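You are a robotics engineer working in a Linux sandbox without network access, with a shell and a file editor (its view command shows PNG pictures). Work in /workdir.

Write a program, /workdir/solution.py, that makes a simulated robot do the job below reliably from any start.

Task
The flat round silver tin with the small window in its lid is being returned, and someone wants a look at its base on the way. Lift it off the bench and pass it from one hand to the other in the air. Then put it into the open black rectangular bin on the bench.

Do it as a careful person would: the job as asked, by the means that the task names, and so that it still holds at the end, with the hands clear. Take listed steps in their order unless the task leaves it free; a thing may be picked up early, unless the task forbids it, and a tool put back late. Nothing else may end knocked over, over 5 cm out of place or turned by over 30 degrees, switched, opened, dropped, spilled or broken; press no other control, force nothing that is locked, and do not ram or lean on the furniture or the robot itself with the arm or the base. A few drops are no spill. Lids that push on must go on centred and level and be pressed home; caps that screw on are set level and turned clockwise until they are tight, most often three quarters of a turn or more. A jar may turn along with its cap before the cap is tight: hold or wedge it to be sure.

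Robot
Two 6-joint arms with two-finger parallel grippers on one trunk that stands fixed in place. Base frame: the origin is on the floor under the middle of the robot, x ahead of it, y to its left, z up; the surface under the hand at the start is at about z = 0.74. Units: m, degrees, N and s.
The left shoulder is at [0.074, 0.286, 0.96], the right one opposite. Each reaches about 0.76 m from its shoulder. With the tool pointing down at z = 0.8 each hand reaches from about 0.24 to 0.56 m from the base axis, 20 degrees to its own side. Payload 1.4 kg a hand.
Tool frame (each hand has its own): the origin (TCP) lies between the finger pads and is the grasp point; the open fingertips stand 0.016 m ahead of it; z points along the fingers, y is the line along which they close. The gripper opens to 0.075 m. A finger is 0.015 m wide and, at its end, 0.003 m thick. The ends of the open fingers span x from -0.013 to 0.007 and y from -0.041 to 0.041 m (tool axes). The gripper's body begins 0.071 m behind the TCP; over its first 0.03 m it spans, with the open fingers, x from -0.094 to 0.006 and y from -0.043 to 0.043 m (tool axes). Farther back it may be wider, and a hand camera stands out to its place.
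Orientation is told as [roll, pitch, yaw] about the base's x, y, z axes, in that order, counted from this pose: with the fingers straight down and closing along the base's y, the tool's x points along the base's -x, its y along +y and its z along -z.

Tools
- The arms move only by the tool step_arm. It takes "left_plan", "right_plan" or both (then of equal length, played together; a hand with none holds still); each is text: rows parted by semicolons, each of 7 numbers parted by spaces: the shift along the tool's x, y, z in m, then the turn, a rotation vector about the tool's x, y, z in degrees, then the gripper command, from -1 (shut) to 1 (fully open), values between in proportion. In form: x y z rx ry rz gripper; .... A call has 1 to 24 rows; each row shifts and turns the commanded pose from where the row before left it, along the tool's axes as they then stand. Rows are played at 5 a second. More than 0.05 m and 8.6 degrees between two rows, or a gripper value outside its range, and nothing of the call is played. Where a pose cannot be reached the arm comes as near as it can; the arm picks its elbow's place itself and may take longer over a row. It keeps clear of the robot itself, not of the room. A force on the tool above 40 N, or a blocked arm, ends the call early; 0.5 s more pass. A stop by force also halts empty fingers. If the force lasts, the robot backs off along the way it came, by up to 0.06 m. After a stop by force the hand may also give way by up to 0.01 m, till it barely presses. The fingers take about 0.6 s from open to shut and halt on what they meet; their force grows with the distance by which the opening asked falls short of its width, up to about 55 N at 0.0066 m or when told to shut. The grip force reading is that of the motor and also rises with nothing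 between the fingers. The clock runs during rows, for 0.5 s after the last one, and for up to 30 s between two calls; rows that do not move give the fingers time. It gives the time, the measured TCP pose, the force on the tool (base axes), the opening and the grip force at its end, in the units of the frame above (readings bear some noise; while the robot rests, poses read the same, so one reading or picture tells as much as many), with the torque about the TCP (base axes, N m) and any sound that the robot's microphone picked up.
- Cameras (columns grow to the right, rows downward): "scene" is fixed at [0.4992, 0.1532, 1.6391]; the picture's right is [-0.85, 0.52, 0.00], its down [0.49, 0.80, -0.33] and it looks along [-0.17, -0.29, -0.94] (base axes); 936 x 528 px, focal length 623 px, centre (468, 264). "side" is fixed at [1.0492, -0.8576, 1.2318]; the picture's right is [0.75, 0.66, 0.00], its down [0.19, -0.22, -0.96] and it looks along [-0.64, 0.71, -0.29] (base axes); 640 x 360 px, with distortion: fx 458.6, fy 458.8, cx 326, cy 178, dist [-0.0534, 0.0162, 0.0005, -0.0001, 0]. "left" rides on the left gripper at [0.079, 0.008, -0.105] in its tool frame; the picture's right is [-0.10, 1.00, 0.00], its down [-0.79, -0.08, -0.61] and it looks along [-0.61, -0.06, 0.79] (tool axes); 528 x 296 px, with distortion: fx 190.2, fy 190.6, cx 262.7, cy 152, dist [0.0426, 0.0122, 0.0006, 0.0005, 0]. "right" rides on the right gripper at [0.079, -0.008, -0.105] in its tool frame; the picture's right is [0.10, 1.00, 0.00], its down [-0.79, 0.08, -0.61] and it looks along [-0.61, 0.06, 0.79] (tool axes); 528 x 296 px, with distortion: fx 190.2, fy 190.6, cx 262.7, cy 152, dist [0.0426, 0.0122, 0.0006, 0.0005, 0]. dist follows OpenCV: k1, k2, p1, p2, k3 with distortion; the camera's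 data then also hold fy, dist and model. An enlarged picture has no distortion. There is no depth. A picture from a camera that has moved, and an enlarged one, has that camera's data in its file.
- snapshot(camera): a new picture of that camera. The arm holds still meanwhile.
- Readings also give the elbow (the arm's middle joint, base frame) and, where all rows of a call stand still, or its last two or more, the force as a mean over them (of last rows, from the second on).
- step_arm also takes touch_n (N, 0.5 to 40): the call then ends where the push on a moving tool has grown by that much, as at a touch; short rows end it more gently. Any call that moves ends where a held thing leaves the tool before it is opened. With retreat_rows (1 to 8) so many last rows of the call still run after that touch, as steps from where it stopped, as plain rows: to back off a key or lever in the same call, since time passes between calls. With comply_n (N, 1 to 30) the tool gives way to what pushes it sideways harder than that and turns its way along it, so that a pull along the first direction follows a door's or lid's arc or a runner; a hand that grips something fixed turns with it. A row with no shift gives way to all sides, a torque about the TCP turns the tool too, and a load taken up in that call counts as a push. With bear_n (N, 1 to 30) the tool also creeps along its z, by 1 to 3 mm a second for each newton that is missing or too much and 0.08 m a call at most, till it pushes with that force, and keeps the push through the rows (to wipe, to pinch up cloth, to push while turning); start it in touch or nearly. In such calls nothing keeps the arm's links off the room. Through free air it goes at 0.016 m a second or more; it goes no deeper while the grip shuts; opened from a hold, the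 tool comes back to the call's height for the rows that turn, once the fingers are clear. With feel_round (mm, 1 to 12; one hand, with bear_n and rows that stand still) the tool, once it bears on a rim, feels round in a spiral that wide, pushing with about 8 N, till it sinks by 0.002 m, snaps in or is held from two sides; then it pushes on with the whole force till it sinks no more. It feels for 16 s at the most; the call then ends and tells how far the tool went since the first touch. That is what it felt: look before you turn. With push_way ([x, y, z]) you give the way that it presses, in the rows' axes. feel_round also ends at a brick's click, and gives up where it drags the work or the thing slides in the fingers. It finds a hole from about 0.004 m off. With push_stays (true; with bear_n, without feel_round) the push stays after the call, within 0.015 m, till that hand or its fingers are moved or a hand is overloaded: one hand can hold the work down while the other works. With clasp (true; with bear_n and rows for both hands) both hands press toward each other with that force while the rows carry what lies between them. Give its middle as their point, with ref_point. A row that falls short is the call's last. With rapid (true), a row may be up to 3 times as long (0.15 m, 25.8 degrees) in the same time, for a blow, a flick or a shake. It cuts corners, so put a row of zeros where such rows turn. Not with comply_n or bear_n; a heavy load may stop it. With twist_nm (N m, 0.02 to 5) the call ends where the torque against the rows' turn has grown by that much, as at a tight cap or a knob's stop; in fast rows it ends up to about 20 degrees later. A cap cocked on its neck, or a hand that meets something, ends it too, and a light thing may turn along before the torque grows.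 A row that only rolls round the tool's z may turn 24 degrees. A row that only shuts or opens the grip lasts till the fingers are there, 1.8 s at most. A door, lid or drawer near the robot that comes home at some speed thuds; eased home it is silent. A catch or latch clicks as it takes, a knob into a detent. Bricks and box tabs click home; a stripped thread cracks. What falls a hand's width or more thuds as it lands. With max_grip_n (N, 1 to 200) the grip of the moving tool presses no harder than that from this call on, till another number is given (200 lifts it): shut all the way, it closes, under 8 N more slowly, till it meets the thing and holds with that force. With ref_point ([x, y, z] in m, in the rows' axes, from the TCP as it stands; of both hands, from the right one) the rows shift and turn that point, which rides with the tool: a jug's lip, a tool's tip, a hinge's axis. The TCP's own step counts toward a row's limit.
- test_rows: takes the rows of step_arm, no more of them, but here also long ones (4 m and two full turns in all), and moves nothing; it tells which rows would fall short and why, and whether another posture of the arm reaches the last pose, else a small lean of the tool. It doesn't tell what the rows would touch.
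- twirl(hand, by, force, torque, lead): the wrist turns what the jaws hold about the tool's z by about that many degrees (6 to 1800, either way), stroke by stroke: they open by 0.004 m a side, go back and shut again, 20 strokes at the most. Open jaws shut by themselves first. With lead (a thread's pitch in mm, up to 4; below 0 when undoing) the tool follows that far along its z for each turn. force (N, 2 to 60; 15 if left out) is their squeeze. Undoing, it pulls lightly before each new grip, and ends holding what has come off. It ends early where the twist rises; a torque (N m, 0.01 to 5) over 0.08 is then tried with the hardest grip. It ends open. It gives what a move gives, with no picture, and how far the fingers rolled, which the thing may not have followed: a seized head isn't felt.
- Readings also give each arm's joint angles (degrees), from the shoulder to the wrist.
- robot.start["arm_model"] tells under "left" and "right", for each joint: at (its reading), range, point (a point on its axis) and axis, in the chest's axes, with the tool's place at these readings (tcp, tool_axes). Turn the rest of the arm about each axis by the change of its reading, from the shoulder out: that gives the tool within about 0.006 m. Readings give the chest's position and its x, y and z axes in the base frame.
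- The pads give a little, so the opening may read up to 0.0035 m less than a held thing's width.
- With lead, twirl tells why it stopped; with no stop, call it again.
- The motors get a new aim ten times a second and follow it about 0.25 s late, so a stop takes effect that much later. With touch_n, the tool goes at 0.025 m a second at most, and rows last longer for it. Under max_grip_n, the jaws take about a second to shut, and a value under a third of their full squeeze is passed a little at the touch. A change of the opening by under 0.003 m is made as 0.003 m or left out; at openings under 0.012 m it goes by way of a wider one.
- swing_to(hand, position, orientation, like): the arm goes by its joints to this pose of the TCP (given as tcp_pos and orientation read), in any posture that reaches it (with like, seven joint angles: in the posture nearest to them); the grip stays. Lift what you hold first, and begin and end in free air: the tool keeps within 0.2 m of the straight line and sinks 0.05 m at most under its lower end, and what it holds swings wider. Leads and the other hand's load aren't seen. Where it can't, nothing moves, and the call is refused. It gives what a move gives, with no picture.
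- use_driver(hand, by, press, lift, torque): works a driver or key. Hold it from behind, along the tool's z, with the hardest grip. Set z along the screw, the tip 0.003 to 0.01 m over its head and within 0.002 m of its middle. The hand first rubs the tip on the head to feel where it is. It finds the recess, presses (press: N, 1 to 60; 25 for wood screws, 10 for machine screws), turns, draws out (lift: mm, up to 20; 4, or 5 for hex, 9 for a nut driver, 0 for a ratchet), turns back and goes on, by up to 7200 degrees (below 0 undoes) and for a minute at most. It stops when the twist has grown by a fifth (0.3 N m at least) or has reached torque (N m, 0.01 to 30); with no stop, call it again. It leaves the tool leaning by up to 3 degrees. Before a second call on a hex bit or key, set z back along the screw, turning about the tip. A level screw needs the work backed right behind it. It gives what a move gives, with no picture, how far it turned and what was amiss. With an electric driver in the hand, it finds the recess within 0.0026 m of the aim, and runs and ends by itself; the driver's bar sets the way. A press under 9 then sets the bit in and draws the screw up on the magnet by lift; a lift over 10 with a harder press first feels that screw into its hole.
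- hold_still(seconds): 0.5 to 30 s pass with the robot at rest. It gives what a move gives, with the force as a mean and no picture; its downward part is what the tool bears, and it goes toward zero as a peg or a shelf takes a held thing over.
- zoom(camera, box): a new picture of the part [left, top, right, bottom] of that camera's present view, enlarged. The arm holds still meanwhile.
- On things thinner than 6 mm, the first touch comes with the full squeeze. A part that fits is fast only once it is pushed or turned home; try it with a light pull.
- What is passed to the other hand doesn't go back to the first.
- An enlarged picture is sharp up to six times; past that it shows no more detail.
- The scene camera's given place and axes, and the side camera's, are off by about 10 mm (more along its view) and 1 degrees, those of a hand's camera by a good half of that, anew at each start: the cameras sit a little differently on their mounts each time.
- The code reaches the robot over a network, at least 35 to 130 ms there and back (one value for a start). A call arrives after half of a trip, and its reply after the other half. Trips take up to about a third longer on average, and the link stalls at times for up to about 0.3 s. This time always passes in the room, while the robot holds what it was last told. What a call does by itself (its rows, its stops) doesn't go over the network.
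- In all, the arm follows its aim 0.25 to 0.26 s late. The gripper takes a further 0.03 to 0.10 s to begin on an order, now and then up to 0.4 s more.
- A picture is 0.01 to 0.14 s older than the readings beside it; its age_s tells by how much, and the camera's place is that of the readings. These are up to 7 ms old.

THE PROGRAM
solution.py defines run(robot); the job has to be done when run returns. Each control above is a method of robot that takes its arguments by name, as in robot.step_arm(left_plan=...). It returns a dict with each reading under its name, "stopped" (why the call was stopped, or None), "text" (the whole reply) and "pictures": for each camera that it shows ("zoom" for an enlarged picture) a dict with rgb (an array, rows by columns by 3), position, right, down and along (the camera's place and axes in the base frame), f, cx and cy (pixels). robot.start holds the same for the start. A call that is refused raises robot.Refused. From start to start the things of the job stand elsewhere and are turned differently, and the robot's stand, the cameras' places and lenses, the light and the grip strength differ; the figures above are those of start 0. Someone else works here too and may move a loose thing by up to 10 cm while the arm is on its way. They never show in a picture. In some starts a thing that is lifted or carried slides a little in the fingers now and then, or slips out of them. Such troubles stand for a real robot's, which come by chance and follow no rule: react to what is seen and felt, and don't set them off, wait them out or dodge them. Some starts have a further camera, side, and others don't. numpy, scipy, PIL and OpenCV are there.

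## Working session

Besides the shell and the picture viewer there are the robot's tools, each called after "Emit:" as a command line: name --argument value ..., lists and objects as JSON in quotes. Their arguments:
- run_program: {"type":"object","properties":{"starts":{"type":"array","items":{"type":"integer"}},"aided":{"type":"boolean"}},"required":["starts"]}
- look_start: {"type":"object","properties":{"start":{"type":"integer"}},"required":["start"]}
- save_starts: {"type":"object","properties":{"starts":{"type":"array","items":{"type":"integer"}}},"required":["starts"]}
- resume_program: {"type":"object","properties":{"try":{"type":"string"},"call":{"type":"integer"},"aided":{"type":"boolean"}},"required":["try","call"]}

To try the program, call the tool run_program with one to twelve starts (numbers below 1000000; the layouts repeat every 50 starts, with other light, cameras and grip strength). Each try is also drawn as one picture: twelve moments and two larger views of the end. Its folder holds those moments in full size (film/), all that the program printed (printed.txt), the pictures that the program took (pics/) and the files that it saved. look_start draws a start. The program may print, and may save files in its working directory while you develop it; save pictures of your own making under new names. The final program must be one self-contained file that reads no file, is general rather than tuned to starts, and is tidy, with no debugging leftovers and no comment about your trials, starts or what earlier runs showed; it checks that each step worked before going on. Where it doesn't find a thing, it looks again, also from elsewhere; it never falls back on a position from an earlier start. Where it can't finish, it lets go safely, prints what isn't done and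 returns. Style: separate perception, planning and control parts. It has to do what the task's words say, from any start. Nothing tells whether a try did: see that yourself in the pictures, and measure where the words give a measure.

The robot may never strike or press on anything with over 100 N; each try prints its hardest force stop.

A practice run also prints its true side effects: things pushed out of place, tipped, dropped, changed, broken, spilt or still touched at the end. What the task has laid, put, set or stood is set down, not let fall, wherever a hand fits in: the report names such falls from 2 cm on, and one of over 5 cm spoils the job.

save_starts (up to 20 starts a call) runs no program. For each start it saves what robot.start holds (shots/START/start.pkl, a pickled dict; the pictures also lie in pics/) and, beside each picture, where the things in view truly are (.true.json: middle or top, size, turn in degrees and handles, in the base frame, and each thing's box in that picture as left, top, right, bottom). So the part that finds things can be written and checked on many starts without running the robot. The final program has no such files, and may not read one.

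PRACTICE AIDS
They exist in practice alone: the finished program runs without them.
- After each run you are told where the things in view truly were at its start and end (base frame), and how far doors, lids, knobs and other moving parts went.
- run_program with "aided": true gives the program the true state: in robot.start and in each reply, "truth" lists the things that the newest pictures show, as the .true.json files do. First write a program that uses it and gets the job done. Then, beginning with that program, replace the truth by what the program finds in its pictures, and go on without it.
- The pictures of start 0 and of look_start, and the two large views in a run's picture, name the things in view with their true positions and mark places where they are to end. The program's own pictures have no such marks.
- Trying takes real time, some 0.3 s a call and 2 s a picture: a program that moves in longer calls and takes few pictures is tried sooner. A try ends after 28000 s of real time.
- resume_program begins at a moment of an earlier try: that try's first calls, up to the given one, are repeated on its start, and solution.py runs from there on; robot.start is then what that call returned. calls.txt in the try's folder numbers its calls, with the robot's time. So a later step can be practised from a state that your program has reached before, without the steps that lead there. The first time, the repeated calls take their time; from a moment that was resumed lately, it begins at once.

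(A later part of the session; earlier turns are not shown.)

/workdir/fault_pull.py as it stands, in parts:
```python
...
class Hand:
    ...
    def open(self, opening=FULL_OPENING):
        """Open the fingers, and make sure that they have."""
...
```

Emit:
run_program --starts '[1028,1029,1030,1031,1032,1033,1036,1037,1038,1040,1043,1044]'

```text
start 1028: the program ran to its end; ended at 92 s after 62 calls; force stops 0; side effects: none; picture: runs/059_start1028/film.png
truly, at the start (base frame, m): desiccant tin middle [0.63, -0.157, 0.752], turned -25.0 degrees; returns bin middle [0.503, 0.114, 0.775], turned -62.0 degrees; lithium cell middle [0.568, -0.32, 0.749], turned -83.0 degrees; white test lead middle [0.551, 0.374, 0.743]; lithium cell middle [0.612, -0.32, 0.749], turned -88.0 degrees; keystone jack middle [0.566, -0.42, 0.755], turned -98.0 degrees
truly, at the end (base frame, m): desiccant tin middle [0.565, 0.119, 0.756], turned 136.0 degrees; returns bin middle [0.503, 0.114, 0.775], turned -62.0 degrees; white test lead middle [0.551, 0.374, 0.743]; lithium cell middle [0.568, -0.32, 0.749], turned -83.0 degrees; keystone jack middle [0.566, -0.42, 0.755], turned -98.0 degrees; keystone jack middle [0.567, -0.451, 0.755], turned -107.0 degrees; lithium cell middle [0.612, -0.32, 0.749], turned -88.0 degrees; white lead second plug middle [0.532, 0.523, 0.746], turned 0.0 degrees; keystone jack middle [0.571, -0.487, 0.755], turned -114.0 degrees; white lead first plug middle [0.572, 0.498, 0.746], turned 0.0 degrees; keystone jack middle [0.618, -0.422, 0.755], turned -108.0 degrees; green test lead middle [0.621, 0.374, 0.743]; keystone jack middle [0.616, -0.455, 0.755], turned -97.0 degrees; jacks bin middle [0.615, -0.46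, 0.762], turned -90.0 degrees; lithium cell middle [0.656, -0.32, 0.749], turned -93.0 degrees; keystone jack middle [0.62, -0.491, 0.755], turned -65.0 degrees
truly, parts that move: insert press power switch turns from -24 (shut) to 24 (open) degrees: -24 at the start, -24 to -24 on the way, -24 at the end; cell tester test button slides from 0 (shut) to 3 (open) mm: -0 at the start, -0 to -0 on the way, -0 at the end; insert press handle slides from 0 (shut) to 62 (open) mm: -0 at the start, -0 to -0 on the way, -0 at the end
Done: the tin was passed from hand to hand and lies in the bin.

start 1029: the program ran to its end; ended at 98 s after 69 calls; force stops 0; side effects: none; picture: runs/059_start1029/film.png
truly, at the start (base frame, m): desiccant tin middle [0.527, -0.117, 0.752], turned 68.0 degrees; returns bin middle [0.52, 0.087, 0.775], turned -74.0 degrees; white test lead middle [0.601, 0.324, 0.743]; keystone jack middle [0.617, -0.501, 0.755], turned -107.0 degrees; keystone jack middle [0.621, -0.538, 0.755], turned -114.0 degrees
truly, at the end (base frame, m): desiccant tin middle [0.576, 0.084, 0.756], turned -137.0 degrees; returns bin middle [0.52, 0.087, 0.775], turned -74.0 degrees; white test lead middle [0.601, 0.324, 0.743]; lithium cell middle [0.618, -0.37, 0.749], turned -83.0 degrees; white lead second plug middle [0.582, 0.473, 0.746], turned 0.0 degrees; white lead first plug middle [0.622, 0.448, 0.746], turned 0.0 degrees; keystone jack middle [0.617, -0.501, 0.755], turned -107.0 degrees; lithium cell middle [0.662, -0.37, 0.749], turned -88.0 degrees; green test lead middle [0.671, 0.324, 0.743]; keystone jack middle [0.621, -0.538, 0.755], turned -114.0 degrees; green lead second plug middle [0.652, 0.473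, 0.746], turned 0.0 degrees; keystone jack middle [0.668, -0.472, 0.755], turned -108.0 degrees; keystone jack middle [0.666, -0.505, 0.755], turned -97.0 degrees; lithium cell middle [0.706, -0.37, 0.749], turned -93.0 degrees; jacks bin middle [0.665, -0.51, 0.762], turned -90.0 degrees; green lead first plug middle [0.692, 0.448, 0.746], turned 0.0 degrees
truly, parts that move: insert press power switch turns from -24 (shut) to 24 (open) degrees: -24 at the start, -24 to -24 on the way, -24 at the end; insert press handle slides from 0 (shut) to 62 (open) mm: -0 at the start, -0 to -0 on the way, -0 at the end
Setback: the tin has moved.
Done: the tin was passed from hand to hand and lies in the bin.

start 1030: the program ran to its end; ended at 87 s after 59 calls; force stops 0; side effects: none; picture: runs/059_start1030/film.png
truly, at the start (base frame, m): desiccant tin middle [0.572, -0.059, 0.752], turned -157.0 degrees; returns bin middle [0.454, 0.165, 0.775], turned 80.0 degrees; keystone jack middle [0.566, -0.42, 0.755], turned -98.0 degrees; keystone jack middle [0.567, -0.451, 0.755], turned -107.0 degrees; keystone jack middle [0.571, -0.487, 0.755], turned -114.0 degrees; lithium cell middle [0.568, -0.32, 0.749], turned -83.0 degrees; keystone jack middle [0.616, -0.455, 0.755], turned -97.0 degrees; jacks bin middle [0.615, -0.46, 0.762], turned -90.0 degrees; white test lead middle [0.551, 0.374, 0.743]; keystone jack middle [0.618, -0.422, 0.755], turned -108.0 degrees; keystone jack middle [0.62, -0.491, 0.755], turned -65.0 degrees; lithium cell middle [0.612, -0.32, 0.749], turned -88.0 degrees; dead cells bin middle [0.615, -0.605, 0.762], turned -90.0 degrees
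truly, at the end (base frame, m): desiccant tin middle [0.502, 0.147, 0.756], turned -6.0 degrees; returns bin middle [0.454, 0.165, 0.775], turned 80.0 degrees; white test lead middle [0.551, 0.374, 0.743]; lithium cell middle [0.568, -0.32, 0.749], turned -83.0 degrees; keystone jack middle [0.566, -0.42, 0.755], turned -98.0 degrees; keystone jack middle [0.567, -0.451, 0.755], turned -107.0 degrees; white lead second plug middle [0.532, 0.523, 0.746], turned 0.0 degrees; lithium cell middle [0.612, -0.32, 0.749], turned -88.0 degrees; keystone jack middle [0.571, -0.487, 0.755], turned -114.0 degrees; white lead first plug middle [0.572, 0.498, 0.746], turned 0.0 degrees; keystone jack middle [0.618, -0.422, 0.755], turned -108.0 degrees; green test lead middle [0.621, 0.374, 0.743]; keystone jack middle [0.616, -0.455, 0.755], turned -97.0 degrees; jacks bin middle [0.615, -0.46, 0.762], turned -90.0 degrees; lithium cell middle [0.656, -0.32, 0.749], turned -93.0 degrees; keystone jack middle [0.62, -0.491, 0.755], turned -65.0 degrees
truly, parts that move: insert press power switch turns from -24 (shut) to 24 (open) degrees: -24 at the start, -24 to -24 on the way, -24 at the end; insert press handle slides from 0 (shut) to 62 (open) mm: -0 at the start, -0 to -0 on the way, -0 at the end; cell tester test button slides from 0 (shut) to 3 (open) mm: -0 at the start, -0 to -0 on the way, -0 at the end
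Done: the tin was passed from hand to hand and lies in the bin.

start 1031: the program ran to its end; ended at 88 s after 61 calls; force stops 0; side effects: none; picture: runs/059_start1031/film.png
truly, at the start (base frame, m): desiccant tin middle [0.517, -0.238, 0.752], turned 112.0 degrees; returns bin middle [0.539, 0.089, 0.775], turned 101.0 degrees
truly, at the end (base frame, m): desiccant tin middle [0.589, 0.093, 0.756], turned -80.0 degrees; returns bin middle [0.539, 0.089, 0.775], turned 101.0 degrees; white test lead middle [0.601, 0.374, 0.743]; lithium cell middle [0.618, -0.32, 0.749], turned -83.0 degrees; keystone jack middle [0.616, -0.42, 0.755], turned -98.0 degrees; keystone jack middle [0.617, -0.451, 0.755], turned -107.0 degrees; white lead second plug middle [0.582, 0.523, 0.746], turned 0.0 degrees; keystone jack middle [0.621, -0.488, 0.755], turned -114.0 degrees; lithium cell middle [0.662, -0.32, 0.749], turned -88.0 degrees; white lead first plug middle [0.622, 0.498, 0.746], turned 0.0 degrees; keystone jack middle [0.668, -0.422, 0.755], turned -108.0 degrees; green test lead middle [0.671, 0.374, 0.743]; keystone jack middle [0.666, -0.455, 0.755], turned -97.0 degrees; jacks bin middle [0.665, -0.46, 0.762], turned -90.0 degrees; keystone jack middle [0.67, -0.491, 0.755], turned -65.0 degrees; lithium cell middle [0.706, -0.32, 0.749], turned -93.0 degrees
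truly, parts that move: cell tester test button slides from 0 (shut) to 3 (open) mm: -0 at the start, -0 to -0 on the way, -0 at the end; insert press power switch turns from -24 (shut) to 24 (open) degrees: -24 at the start, -24 to -24 on the way, -24 at the end; insert press handle slides from 0 (shut) to 62 (open) mm: -0 at the start, -0 to -0 on the way, -0 at the end
Done: the tin was passed from hand to hand and lies in the bin.

start 1032: the program ran to its end; ended at 87 s after 65 calls; force stops 0; side effects: none; picture: runs/059_start1032/film.png
truly, at the start (base frame, m): desiccant tin middle [0.365, -0.194, 0.752], turned -31.0 degrees; returns bin middle [0.439, 0.091, 0.775], turned 169.0 degrees; lithium cell middle [0.518, -0.32, 0.749], turned -83.0 degrees; lithium cell middle [0.562, -0.32, 0.749], turned -88.0 degrees; keystone jack middle [0.516, -0.42, 0.755], turned -98.0 degrees; lithium cell middle [0.606, -0.32, 0.749], turned -93.0 degrees; keystone jack middle [0.517, -0.451, 0.755], turned -107.0 degrees; keystone jack middle [0.568, -0.422, 0.755], turned -108.0 degrees
truly, at the end (base frame, m): desiccant tin middle [0.447, 0.045, 0.756], turned 34.0 degrees; returns bin middle [0.439, 0.091, 0.775], turned 169.0 degrees; lithium cell middle [0.518, -0.32, 0.749], turned -83.0 degrees; white test lead middle [0.501, 0.374, 0.743]; keystone jack middle [0.516, -0.42, 0.755], turned -98.0 degrees; keystone jack middle [0.517, -0.451, 0.755], turned -107.0 degrees; lithium cell middle [0.562, -0.32, 0.749], turned -88.0 degrees; keystone jack middle [0.521, -0.487, 0.755], turned -114.0 degrees; keystone jack middle [0.568, -0.422, 0.755], turned -108.0 degrees; green test lead middle [0.571, 0.374, 0.743];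 keystone jack middle [0.566, -0.455, 0.755], turned -97.0 degrees; jacks bin middle [0.565, -0.46, 0.762], turned -90.0 degrees; lithium cell middle [0.606, -0.32, 0.749], turned -93.0 degrees; keystone jack middle [0.57, -0.491, 0.755], turned -65.0 degrees; lithium cell middle [0.65, -0.32, 0.749], turned -98.0 degrees; green lead first plug middle [0.592, 0.498, 0.746], turned 0.0 degrees
truly, parts that move: insert press power switch turns from -24 (shut) to 24 (open) degrees: -24 at the start, -24 to -24 on the way, -24 at the end; insert press handle slides from 0 (shut) to 62 (open) mm: -0 at the start, -0 to -0 on the way, -0 at the end; cell tester test button slides from 0 (shut) to 3 (open) mm: -0 at the start, -0 to -0 on the way, -0 at the end
Done: the tin was passed from hand to hand and lies in the bin.

start 1033: the program ran to its end; ended at 85 s after 60 calls; force stops 0; side effects: none; picture: runs/059_start1033/film.png
truly, at the start (base frame, m): desiccant tin middle [0.577, -0.155, 0.752], turned -92.0 degrees; returns bin middle [0.485, 0.097, 0.775], turned -68.0 degrees; white test lead middle [0.551, 0.324, 0.743]; lithium cell middle [0.568, -0.37, 0.749], turned -83.0 degrees
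truly, at the end (base frame, m): desiccant tin middle [0.529, 0.094, 0.756], turned 59.0 degrees; returns bin middle [0.485, 0.097, 0.775], turned -68.0 degrees; white test lead middle [0.551, 0.324, 0.743]; lithium cell middle [0.568, -0.37, 0.749], turned -83.0 degrees; white lead second plug middle [0.532, 0.473, 0.746], turned 0.0 degrees; keystone jack middle [0.566, -0.47, 0.755], turned -98.0 degrees; white lead first plug middle [0.572, 0.448, 0.746], turned 0.0 degrees; lithium cell middle [0.612, -0.37, 0.749], turned -88.0 degrees; keystone jack middle [0.567, -0.501, 0.755], turned -107.0 degrees; green test lead middle [0.621, 0.324, 0.743]; keystone jack middle [0.571, -0.537, 0.755], turned -114.0 degrees; green lead second plug middle [0.602, 0.473, 0.746], turned 0.0 degrees; lithium cell middle [0.656, -0.37, 0.749], turned -93.0 degrees; keystone jack middle [0.616, -0.505, 0.755], turned -97.0 degrees; jacks bin middle [0.615, -0.51, 0.762], turned -90.0 degrees; green lead first plug middle [0.642, 0.448, 0.746], turned 0.0 degrees
truly, parts that move: insert press power switch turns from -24 (shut) to 24 (open) degrees: -24 at the start, -24 to -24 on the way, -24 at the end; insert press handle slides from 0 (shut) to 62 (open) mm: -0 at the start, -0 to -0 on the way, -0 at the end; cell tester test button slides from 0 (shut) to 3 (open) mm: -0 at the start, -0 to -0 on the way, -0 at the end; cable tester test button slides from 0 (shut) to 3 (open) mm: -0 at the start, -0 to -0 on the way, -0 at the end
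Done: the tin was passed from hand to hand and lies in the bin.

start 1036: the program ran to its end; ended at 87 s after 66 calls; force stops 0; side effects: none; picture: runs/059_start1036/film.png
truly, at the start (base frame, m): desiccant tin middle [0.59, -0.141, 0.752], turned -161.0 degrees; returns bin middle [0.64, 0.039, 0.775], turned 4.0 degrees
truly, at the end (base frame, m): desiccant tin middle [0.641, 0.008, 0.756], turned -88.0 degrees; returns bin middle [0.64, 0.039, 0.775], turned 4.0 degrees; white test lead middle [0.601, 0.324, 0.743]; lithium cell middle [0.618, -0.37, 0.749], turned -83.0 degrees; white lead first plug middle [0.622, 0.448, 0.746], turned 0.0 degrees; keystone jack middle [0.616, -0.47, 0.755], turned -98.0 degrees; keystone jack middle [0.617, -0.501, 0.755], turned -107.0 degrees; lithium cell middle [0.662, -0.37, 0.749], turned -88.0 degrees; green test lead middle [0.671, 0.324, 0.743]; green lead second plug middle [0.652, 0.473, 0.746], turned 0.0 degrees; keystone jack middle [0.621, -0.538, 0.755], turned -114.0 degrees; keystone jack middle [0.668, -0.472, 0.755], turned -108.0 degrees; keystone jack middle [0.666, -0.505, 0.755], turned -97.0 degrees; lithium cell middle [0.706, -0.37, 0.749], turned -93.0 degrees; jacks bin middle [0.665, -0.51, 0.762], turned -90.0 degrees; green lead first plug middle [0.692, 0.448, 0.746], turned 0.0 degrees
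truly, parts that move: insert press power switch turns from -24 (shut) to 24 (open) degrees: -24 at the start, -24 to -24 on the way, -24 at the end; cell tester test button slides from 0 (shut) to 3 (open) mm: -0 at the start, -0 to -0 on the way, -0 at the end; insert press handle slides from 0 (shut) to 62 (open) mm: -0 at the start, -0 to -0 on the way, -0 at the end; cable tester test button slides from 0 (shut) to 3 (open) mm: -0 at the start, -0 to -0 on the way, -0 at the end; label printer print button slides from 0 (shut) to 3 (open) mm: -0 at the start, -0 to -0 on the way, -0 at the end
Done: the tin was passed from hand to hand and lies in the bin.

start 1037: the program ran to its end; ended at 80 s after 59 calls; force stops 0; side effects: none; picture: runs/059_start1037/film.png
truly, at the start (base frame, m): desiccant tin middle [0.59, -0.13, 0.752], turned -116.0 degrees; returns bin middle [0.408, 0.157, 0.775], turned -173.0 degrees; keystone jack middle [0.521, -0.437, 0.755], turned -114.0 degrees; keystone jack middle [0.517, -0.401, 0.755], turned -107.0 degrees; keystone jack middle [0.516, -0.37, 0.755], turned -98.0 degrees; keystone jack middle [0.566, -0.405, 0.755], turned -97.0 degrees; jacks bin middle [0.565, -0.41, 0.762], turned -90.0 degrees; keystone jack middle [0.57, -0.441, 0.755], turned -65.0 degrees; keystone jack middle [0.568, -0.372, 0.755], turned -108.0 degrees; lithium cell middle [0.518, -0.27, 0.749], turned -83.0 degrees; dead cells bin middle [0.565, -0.555, 0.762], turned -90.0 degrees; lithium cell middle [0.562, -0.27, 0.749], turned -88.0 degrees; insert press power switch middle [0.684, 0.072, 0.795], turned to -24.0 degrees (shut -24.0, open 24.0); white test lead middle [0.501, 0.424, 0.743]; insert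 press handle middle [0.753, 0.14, 0.957], slid to -0.0 (shut 0.0, open 0.062)
truly, at the end (base frame, m): desiccant tin middle [0.402, 0.136, 0.756], turned -24.0 degrees; returns bin middle [0.408, 0.157, 0.775], turned -173.0 degrees; keystone jack middle [0.516, -0.37, 0.755], turned -98.0 degrees; keystone jack middle [0.517, -0.401, 0.755], turned -107.0 degrees; lithium cell middle [0.518, -0.27, 0.749], turned -83.0 degrees; white test lead middle [0.501, 0.424, 0.743]; keystone jack middle [0.521, -0.437, 0.755], turned -114.0 degrees; keystone jack middle [0.568, -0.372, 0.755], turned -108.0 degrees; lithium cell middle [0.562, -0.27, 0.749], turned -88.0 degrees; keystone jack middle [0.566, -0.405, 0.755], turned -97.0 degrees; jacks bin middle [0.565, -0.41, 0.762], turned -90.0 degrees; keystone jack middle [0.57, -0.441, 0.755], turned -65.0 degrees; green test lead middle [0.571, 0.424, 0.743]; lithium cell middle [0.606, -0.27, 0.749], turned -93.0 degrees; white lead second plug middle [0.482, 0.573, 0.746], turned 0.0 degrees; white lead first plug middle [0.522, 0.548, 0.746], turned 0.0 degrees
truly, parts that move: insert press power switch turns from -24 (shut) to 24 (open) degrees: -24 at the start, -24 to -24 on the way, -24 at the end; insert press handle slides from 0 (shut) to 62 (open) mm: -0 at the start, -0 to -0 on the way, -0 at the end; cell tester test button slides from 0 (shut) to 3 (open) mm: -0 at the start, -0 to -0 on the way, -0 at the end
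Done: the tin was passed from hand to hand and lies in the bin.

start 1038: the program ran to its end; ended at 89 s after 64 calls; force stops 0; side effects: none; picture: runs/059_start1038/film.png
truly, at the start (base frame, m): desiccant tin middle [0.461, -0.253, 0.752], turned -123.0 degrees; returns bin middle [0.43, 0.133, 0.775], turned -179.0 degrees; keystone jack middle [0.566, -0.47, 0.755], turned -98.0 degrees; keystone jack middle [0.567, -0.501, 0.755], turned -107.0 degrees; keystone jack middle [0.571, -0.537, 0.755], turned -114.0 degrees; lithium cell middle [0.568, -0.37, 0.749], turned -83.0 degrees; keystone jack middle [0.616, -0.505, 0.755], turned -97.0 degrees; jacks bin middle [0.615, -0.51, 0.762], turned -90.0 degrees
truly, at the end (base frame, m): desiccant tin middle [0.427, 0.088, 0.756], turned -16.0 degrees; returns bin middle [0.43, 0.133, 0.775], turned -179.0 degrees; white test lead middle [0.551, 0.324, 0.743]; lithium cell middle [0.568, -0.37, 0.749], turned -83.0 degrees; white lead second plug middle [0.532, 0.473, 0.746], turned 0.0 degrees; keystone jack middle [0.566, -0.47, 0.755], turned -98.0 degrees; white lead first plug middle [0.572, 0.448, 0.746], turned 0.0 degrees; lithium cell middle [0.612, -0.37, 0.749], turned -88.0 degrees; keystone jack middle [0.567, -0.501, 0.755], turned -107.0 degrees; green test lead middle [0.621, 0.324, 0.743]; green lead second plug middle [0.602, 0.473, 0.746], turned 0.0 degrees; keystone jack middle [0.571, -0.537, 0.755], turned -114.0 degrees; keystone jack middle [0.618, -0.472, 0.755], turned -108.0 degrees; lithium cell middle [0.656, -0.37, 0.749], turned -93.0 degrees; keystone jack middle [0.616, -0.505, 0.755], turned -97.0 degrees; jacks bin middle [0.615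, -0.51, 0.762], turned -90.0 degrees
truly, parts that move: insert press power switch turns from -24 (shut) to 24 (open) degrees: -24 at the start, -24 to -24 on the way, -24 at the end; insert press handle slides from 0 (shut) to 62 (open) mm: -0 at the start, -0 to -0 on the way, -0 at the end; cell tester test button slides from 0 (shut) to 3 (open) mm: -0 at the start, -0 to -0 on the way, -0 at the end
Done: the tin was passed from hand to hand and lies in the bin.

start 1040: the program ran to its end; ended at 88 s after 67 calls; force stops 0; side effects: none; picture: runs/059_start1040/film.png
truly, at the start (base frame, m): desiccant tin middle [0.409, -0.158, 0.752], turned -130.0 degrees; returns bin middle [0.479, 0.027, 0.775], turned -47.0 degrees; lithium cell middle [0.568, -0.32, 0.749], turned -83.0 degrees; lithium cell middle [0.612, -0.32, 0.749], turned -88.0 degrees; keystone jack middle [0.567, -0.451, 0.755], turned -107.0 degrees; lithium cell middle [0.656, -0.32, 0.749], turned -93.0 degrees; keystone jack middle [0.571, -0.487, 0.755], turned -114.0 degrees; keystone jack middle [0.616, -0.455, 0.755], turned -97.0 degrees; jacks bin middle [0.615, -0.46, 0.762], turned -90.0 degrees
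truly, at the end (base frame, m): desiccant tin middle [0.455, -0.004, 0.756], turned -84.0 degrees; returns bin middle [0.479, 0.027, 0.775], turned -47.0 degrees; white test lead middle [0.551, 0.374, 0.743]; lithium cell middle [0.568, -0.32, 0.749], turned -83.0 degrees; keystone jack middle [0.566, -0.42, 0.755], turned -98.0 degrees; keystone jack middle [0.567, -0.451, 0.755], turned -107.0 degrees; lithium cell middle [0.612, -0.32, 0.749], turned -88.0 degrees; keystone jack middle [0.571, -0.487, 0.755], turned -114.0 degrees; white lead second plug middle [0.532, 0.523, 0.746], turned 0.0 degrees; keystone jack middle [0.618, -0.422, 0.755], turned -108.0 degrees; white lead first plug middle [0.572, 0.498, 0.746], turned 0.0 degrees; green test lead middle [0.621, 0.374, 0.743]; keystone jack middle [0.616, -0.455, 0.755], turned -97.0 degrees; jacks bin middle [0.615, -0.46, 0.762], turned -90.0 degrees; lithium cell middle [0.656, -0.32, 0.749], turned -93.0 degrees; keystone jack middle [0.62, -0.491, 0.755], turned -65.0 degrees
truly, parts that move: insert press power switch turns from -24 (shut) to 24 (open) degrees: -24 at the start, -24 to -24 on the way, -24 at the end; insert press handle slides from 0 (shut) to 62 (open) mm: -0 at the start, -0 to -0 on the way, -0 at the end
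Done: the tin was passed from hand to hand and lies in the bin.

start 1043: the program ran to its end; ended at 110 s after 76 calls; force stops 0; side effects: none; picture: runs/059_start1043/film.png
truly, at the start (base frame, m): desiccant tin middle [0.668, -0.18, 0.752], turned 150.0 degrees; returns bin middle [0.503, 0.05, 0.775], turned -106.0 degrees; lithium cell middle [0.618, -0.32, 0.749], turned -83.0 degrees
truly, at the end (base frame, m): desiccant tin middle [0.558, 0.04, 0.756], turned -1.0 degrees; returns bin middle [0.503, 0.05, 0.775], turned -106.0 degrees; white test lead middle [0.601, 0.374, 0.743]; lithium cell middle [0.618, -0.32, 0.749], turned -83.0 degrees; keystone jack middle [0.616, -0.42, 0.755], turned -98.0 degrees; keystone jack middle [0.617, -0.451, 0.755], turned -107.0 degrees; white lead second plug middle [0.582, 0.523, 0.746], turned 0.0 degrees; lithium cell middle [0.662, -0.32, 0.749], turned -88.0 degrees; white lead first plug middle [0.622, 0.498, 0.746], turned 0.0 degrees; keystone jack middle [0.668, -0.422, 0.755], turned -108.0 degrees; green test lead middle [0.671, 0.374, 0.743]; keystone jack middle [0.666, -0.455, 0.755], turned -97.0 degrees; jacks bin middle [0.665, -0.46, 0.762], turned -90.0 degrees; keystone jack middle [0.67, -0.491, 0.755], turned -65.0 degrees; lithium cell middle [0.706, -0.32, 0.749], turned -93.0 degrees; green lead second plug middle [0.652, 0.523, 0.746], turned 0.0 degrees
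truly, parts that move: cell tester test button slides from 0 (shut) to 3 (open) mm: -0 at the start, -0 to -0 on the way, -0 at the end; insert press power switch turns from -24 (shut) to 24 (open) degrees: -24 at the start, -24 to -24 on the way, -24 at the end; insert press handle slides from 0 (shut) to 62 (open) mm: -0 at the start, -0 to -0 on the way, -0 at the end
Setback: the tin has moved.
Done: the tin was passed from hand to hand and lies in the bin.

start 1044: the program ran to its end; ended at 104 s after 80 calls; force stops 0; side effects: none; picture: runs/059_start1044/film.png
truly, at the start (base frame, m): desiccant tin middle [0.411, -0.166, 0.752], turned -93.0 degrees; returns bin middle [0.489, 0.055, 0.775], turned 65.0 degrees; lithium cell middle [0.568, -0.32, 0.749], turned -83.0 degrees; lithium cell middle [0.612, -0.32, 0.749], turned -88.0 degrees; keystone jack middle [0.566, -0.42, 0.755], turned -98.0 degrees
truly, at the end (base frame, m): desiccant tin middle [0.523, 0.035, 0.756], turned 48.0 degrees; returns bin middle [0.489, 0.055, 0.775], turned 65.0 degrees; white test lead middle [0.551, 0.374, 0.743]; lithium cell middle [0.568, -0.32, 0.749], turned -83.0 degrees; keystone jack middle [0.566, -0.42, 0.755], turned -98.0 degrees; keystone jack middle [0.567, -0.451, 0.755], turned -107.0 degrees; lithium cell middle [0.612, -0.32, 0.749], turned -88.0 degrees; keystone jack middle [0.571, -0.487, 0.755], turned -114.0 degrees; white lead second plug middle [0.532, 0.523, 0.746], turned 0.0 degrees; keystone jack middle [0.618, -0.422, 0.755], turned -108.0 degrees; white lead first plug middle [0.572, 0.498, 0.746], turned 0.0 degrees; green test lead middle [0.621, 0.374, 0.743]; keystone jack middle [0.616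, -0.455, 0.755], turned -97.0 degrees; jacks bin middle [0.615, -0.46, 0.762], turned -90.0 degrees; lithium cell middle [0.656, -0.32, 0.749], turned -93.0 degrees; keystone jack middle [0.62, -0.491, 0.755], turned -65.0 degrees
truly, parts that move: insert press power switch turns from -24 (shut) to 24 (open) degrees: -24 at the start, -24 to -24 on the way, -24 at the end; insert press handle slides from 0 (shut) to 62 (open) mm: -0 at the start, -0 to -0 on the way, -0 at the end
Setback: the tin slipped out of the right hand.
Done: the tin was passed from hand to hand and lies in the bin.
```

Emit:
run_program --starts '[1048,1049]'

```text
start 1048: the program ran to its end; ended at 86 s after 63 calls; force stops 0; side effects: none; picture: runs/060_start1048/film.png
truly, at the start (base frame, m): desiccant tin middle [0.605, -0.137, 0.752], turned 37.0 degrees; returns bin middle [0.526, 0.124, 0.775], turned 87.0 degrees; keystone jack middle [0.566, -0.47, 0.755], turned -98.0 degrees; keystone jack middle [0.567, -0.501, 0.755], turned -107.0 degrees; keystone jack middle [0.571, -0.537, 0.755], turned -114.0 degrees; lithium cell middle [0.568, -0.37, 0.749], turned -83.0 degrees; keystone jack middle [0.616, -0.505, 0.755], turned -97.0 degrees; keystone jack middle [0.618, -0.472, 0.755], turned -108.0 degrees; jacks bin middle [0.615, -0.51, 0.762], turned -90.0 degrees; keystone jack middle [0.62, -0.541, 0.755], turned -65.0 degrees; lithium cell middle [0.612, -0.37, 0.749], turned -88.0 degrees
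truly, at the end (base frame, m): desiccant tin middle [0.573, 0.115, 0.756], turned -161.0 degrees; returns bin middle [0.526, 0.124, 0.775], turned 87.0 degrees; white test lead middle [0.551, 0.324, 0.743]; lithium cell middle [0.568, -0.37, 0.749], turned -83.0 degrees; white lead second plug middle [0.532, 0.473, 0.746], turned 0.0 degrees; keystone jack middle [0.566, -0.47, 0.755], turned -98.0 degrees; white lead first plug middle [0.572, 0.448, 0.746], turned 0.0 degrees; lithium cell middle [0.612, -0.37, 0.749], turned -88.0 degrees; keystone jack middle [0.567, -0.501, 0.755], turned -107.0 degrees; green test lead middle [0.621, 0.324, 0.743]; green lead second plug middle [0.602, 0.473, 0.746], turned 0.0 degrees; keystone jack middle [0.571, -0.537, 0.755], turned -114.0 degrees; keystone jack middle [0.618, -0.472, 0.755], turned -108.0 degrees; lithium cell middle [0.656, -0.37, 0.749], turned -93.0 degrees; keystone jack middle [0.616, -0.505, 0.755], turned -97.0 degrees; jacks bin middle [0.615, -0.51, 0.762], turned -90.0 degrees
truly, parts that move: insert press power switch turns from -24 (shut) to 24 (open) degrees: -24 at the start, -24 to -24 on the way, -24 at the end; insert press handle slides from 0 (shut) to 62 (open) mm: -0 at the start, -0 to -0 on the way, -0 at the end; cell tester test button slides from 0 (shut) to 3 (open) mm: -0 at the start, -0 to -0 on the way, -0 at the end
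Done: the tin was passed from hand to hand and lies in the bin.

start 1049: the program ran to its end; ended at 94 s after 71 calls; force stops 0; side effects: none; picture: runs/060_start1049/film.png
truly, at the start (base frame, m): desiccant tin middle [0.515, -0.142, 0.752], turned -150.0 degrees; returns bin middle [0.469, 0.102, 0.775], turned 144.0 degrees; keystone jack middle [0.571, -0.437, 0.755], turned -114.0 degrees; keystone jack middle [0.567, -0.401, 0.755], turned -107.0 degrees; keystone jack middle [0.566, -0.37, 0.755], turned -98.0 degrees; keystone jack middle [0.62, -0.441, 0.755], turned -65.0 degrees; jacks bin middle [0.615, -0.41, 0.762], turned -90.0 degrees; keystone jack middle [0.616, -0.405, 0.755], turned -97.0 degrees; dead cells bin middle [0.615, -0.555, 0.762], turned -90.0 degrees; lithium cell middle [0.568, -0.27, 0.749], turned -83.0 degrees; keystone jack middle [0.618, -0.372, 0.755], turned -108.0 degrees
truly, at the end (base frame, m): desiccant tin middle [0.454, 0.066, 0.756], turned -100.0 degrees; returns bin middle [0.469, 0.102, 0.775], turned 144.0 degrees; keystone jack middle [0.566, -0.37, 0.755], turned -98.0 degrees; keystone jack middle [0.567, -0.401, 0.755], turned -107.0 degrees; lithium cell middle [0.568, -0.27, 0.749], turned -83.0 degrees; white test lead middle [0.551, 0.424, 0.743]; keystone jack middle [0.571, -0.437, 0.755], turned -114.0 degrees; keystone jack middle [0.618, -0.372, 0.755], turned -108.0 degrees; lithium cell middle [0.612, -0.27, 0.749], turned -88.0 degrees; keystone jack middle [0.616, -0.405, 0.755], turned -97.0 degrees; jacks bin middle [0.615, -0.41, 0.762], turned -90.0 degrees; keystone jack middle [0.62, -0.441, 0.755], turned -65.0 degrees; green test lead middle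 [0.621, 0.424, 0.743]; lithium cell middle [0.656, -0.27, 0.749], turned -93.0 degrees; dead cells bin middle [0.615, -0.555, 0.762], turned -90.0 degrees; lithium cell middle [0.7, -0.27, 0.749], turned -98.0 degrees
truly, parts that move: insert press power switch turns from -24 (shut) to 24 (open) degrees: -24 at the start, -24 to -24 on the way, -24 at the end; cell tester test button slides from 0 (shut) to 3 (open) mm: -0 at the start, -0 to -0 on the way, -0 at the end; insert press handle slides from 0 (shut) to 62 (open) mm: -0 at the start, -0 to -0 on the way, -0 at the end
Setback: the tin has moved.
Done: the tin was passed from hand to hand and lies in the bin.
```

```bash
cd /workdir && cat /tmp/passes.py; python3 /tmp/passes.py /tmp/passes_a.png 055 058; python3 /tmp/passes.py /tmp/passes_b.png 059 060; python3 - <<'E'
from PIL import Image, ImageDraw
import glob
ds=[d for r in ('055','058','059','060') for d in sorted(glob.glob(f'runs/{r}_start*'))]
W,H=300,190
M=Image.new('RGB',(W*6,H*7))
for k,d in enumerate(ds):
    f=sorted(glob.glob(d+'/film/*'))[-1]
    i=Image.open(f).convert('RGB').resize((W,H))
    ImageDraw.Draw(i).text((3,2),d[-4:],fill='yellow')
    M.paste(i,((k%6)*W,(k//6)*H))
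M.save('/tmp/ends.png'); print(len(ds))
ds=['runs/058_start1019','runs/058_start1024','runs/058_start1025','runs/058_start1026','runs/059_start1044']
ims=[Image.open(d+'/film.png').convert('RGB').crop((0,0,1280,600)) for d in ds]
for name,part in (('a',ims[:3]),('b',ims[3:])):
    M=Image.new('RGB',(1280,600*len(part)))
    for k,i in enumerate(part): M.paste(i,(0,600*k))
    M.save(f'/tmp/slips_{name}.png')
E
```

```text
import glob,os,sys
from PIL import Image, ImageDraw
runs=sorted(sum([glob.glob(f'/workdir/runs/{p}_start*') for p in sys.argv[2:]],[]))
tiles=[]
for r in runs:
    pics=[os.path.basename(p)[:-4] for p in sorted(glob.glob(r+'/pics/*.png'))]
    pics=[p for p in pics if not p.startswith('000')]
    for i in range(len(pics)-5):
        a,b=pics[i].split('_')[1],pics[i+1].split('_')[1]
        if {a,b}=={'left','right'} and all(p.endswith(b) for p in pics[i+1:i+5]):
            for k in (4,5):
                im=Image.open(f'{r}/pics/{pics[i+k]}.png').convert('RGB').resize((528,296)).crop((150,40,380,240))
                im=im.point(lambda v:int(255*(v/255)**0.75))
                ImageDraw.Draw(im).text((3,3),r.split('start')[1]+' '+pics[i+k],fill=(255,255,0))
                tiles.append(im)
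cols=8; rows=(len(tiles)+cols-1)//cols
M=Image.new('RGB',(230*cols,200*rows))
for i,t in enumerate(tiles): M.paste(t,((i%cols)*230,(i//cols)*200))
M.save(sys.argv[1]); print(len(tiles)//2)
24
14
38
```

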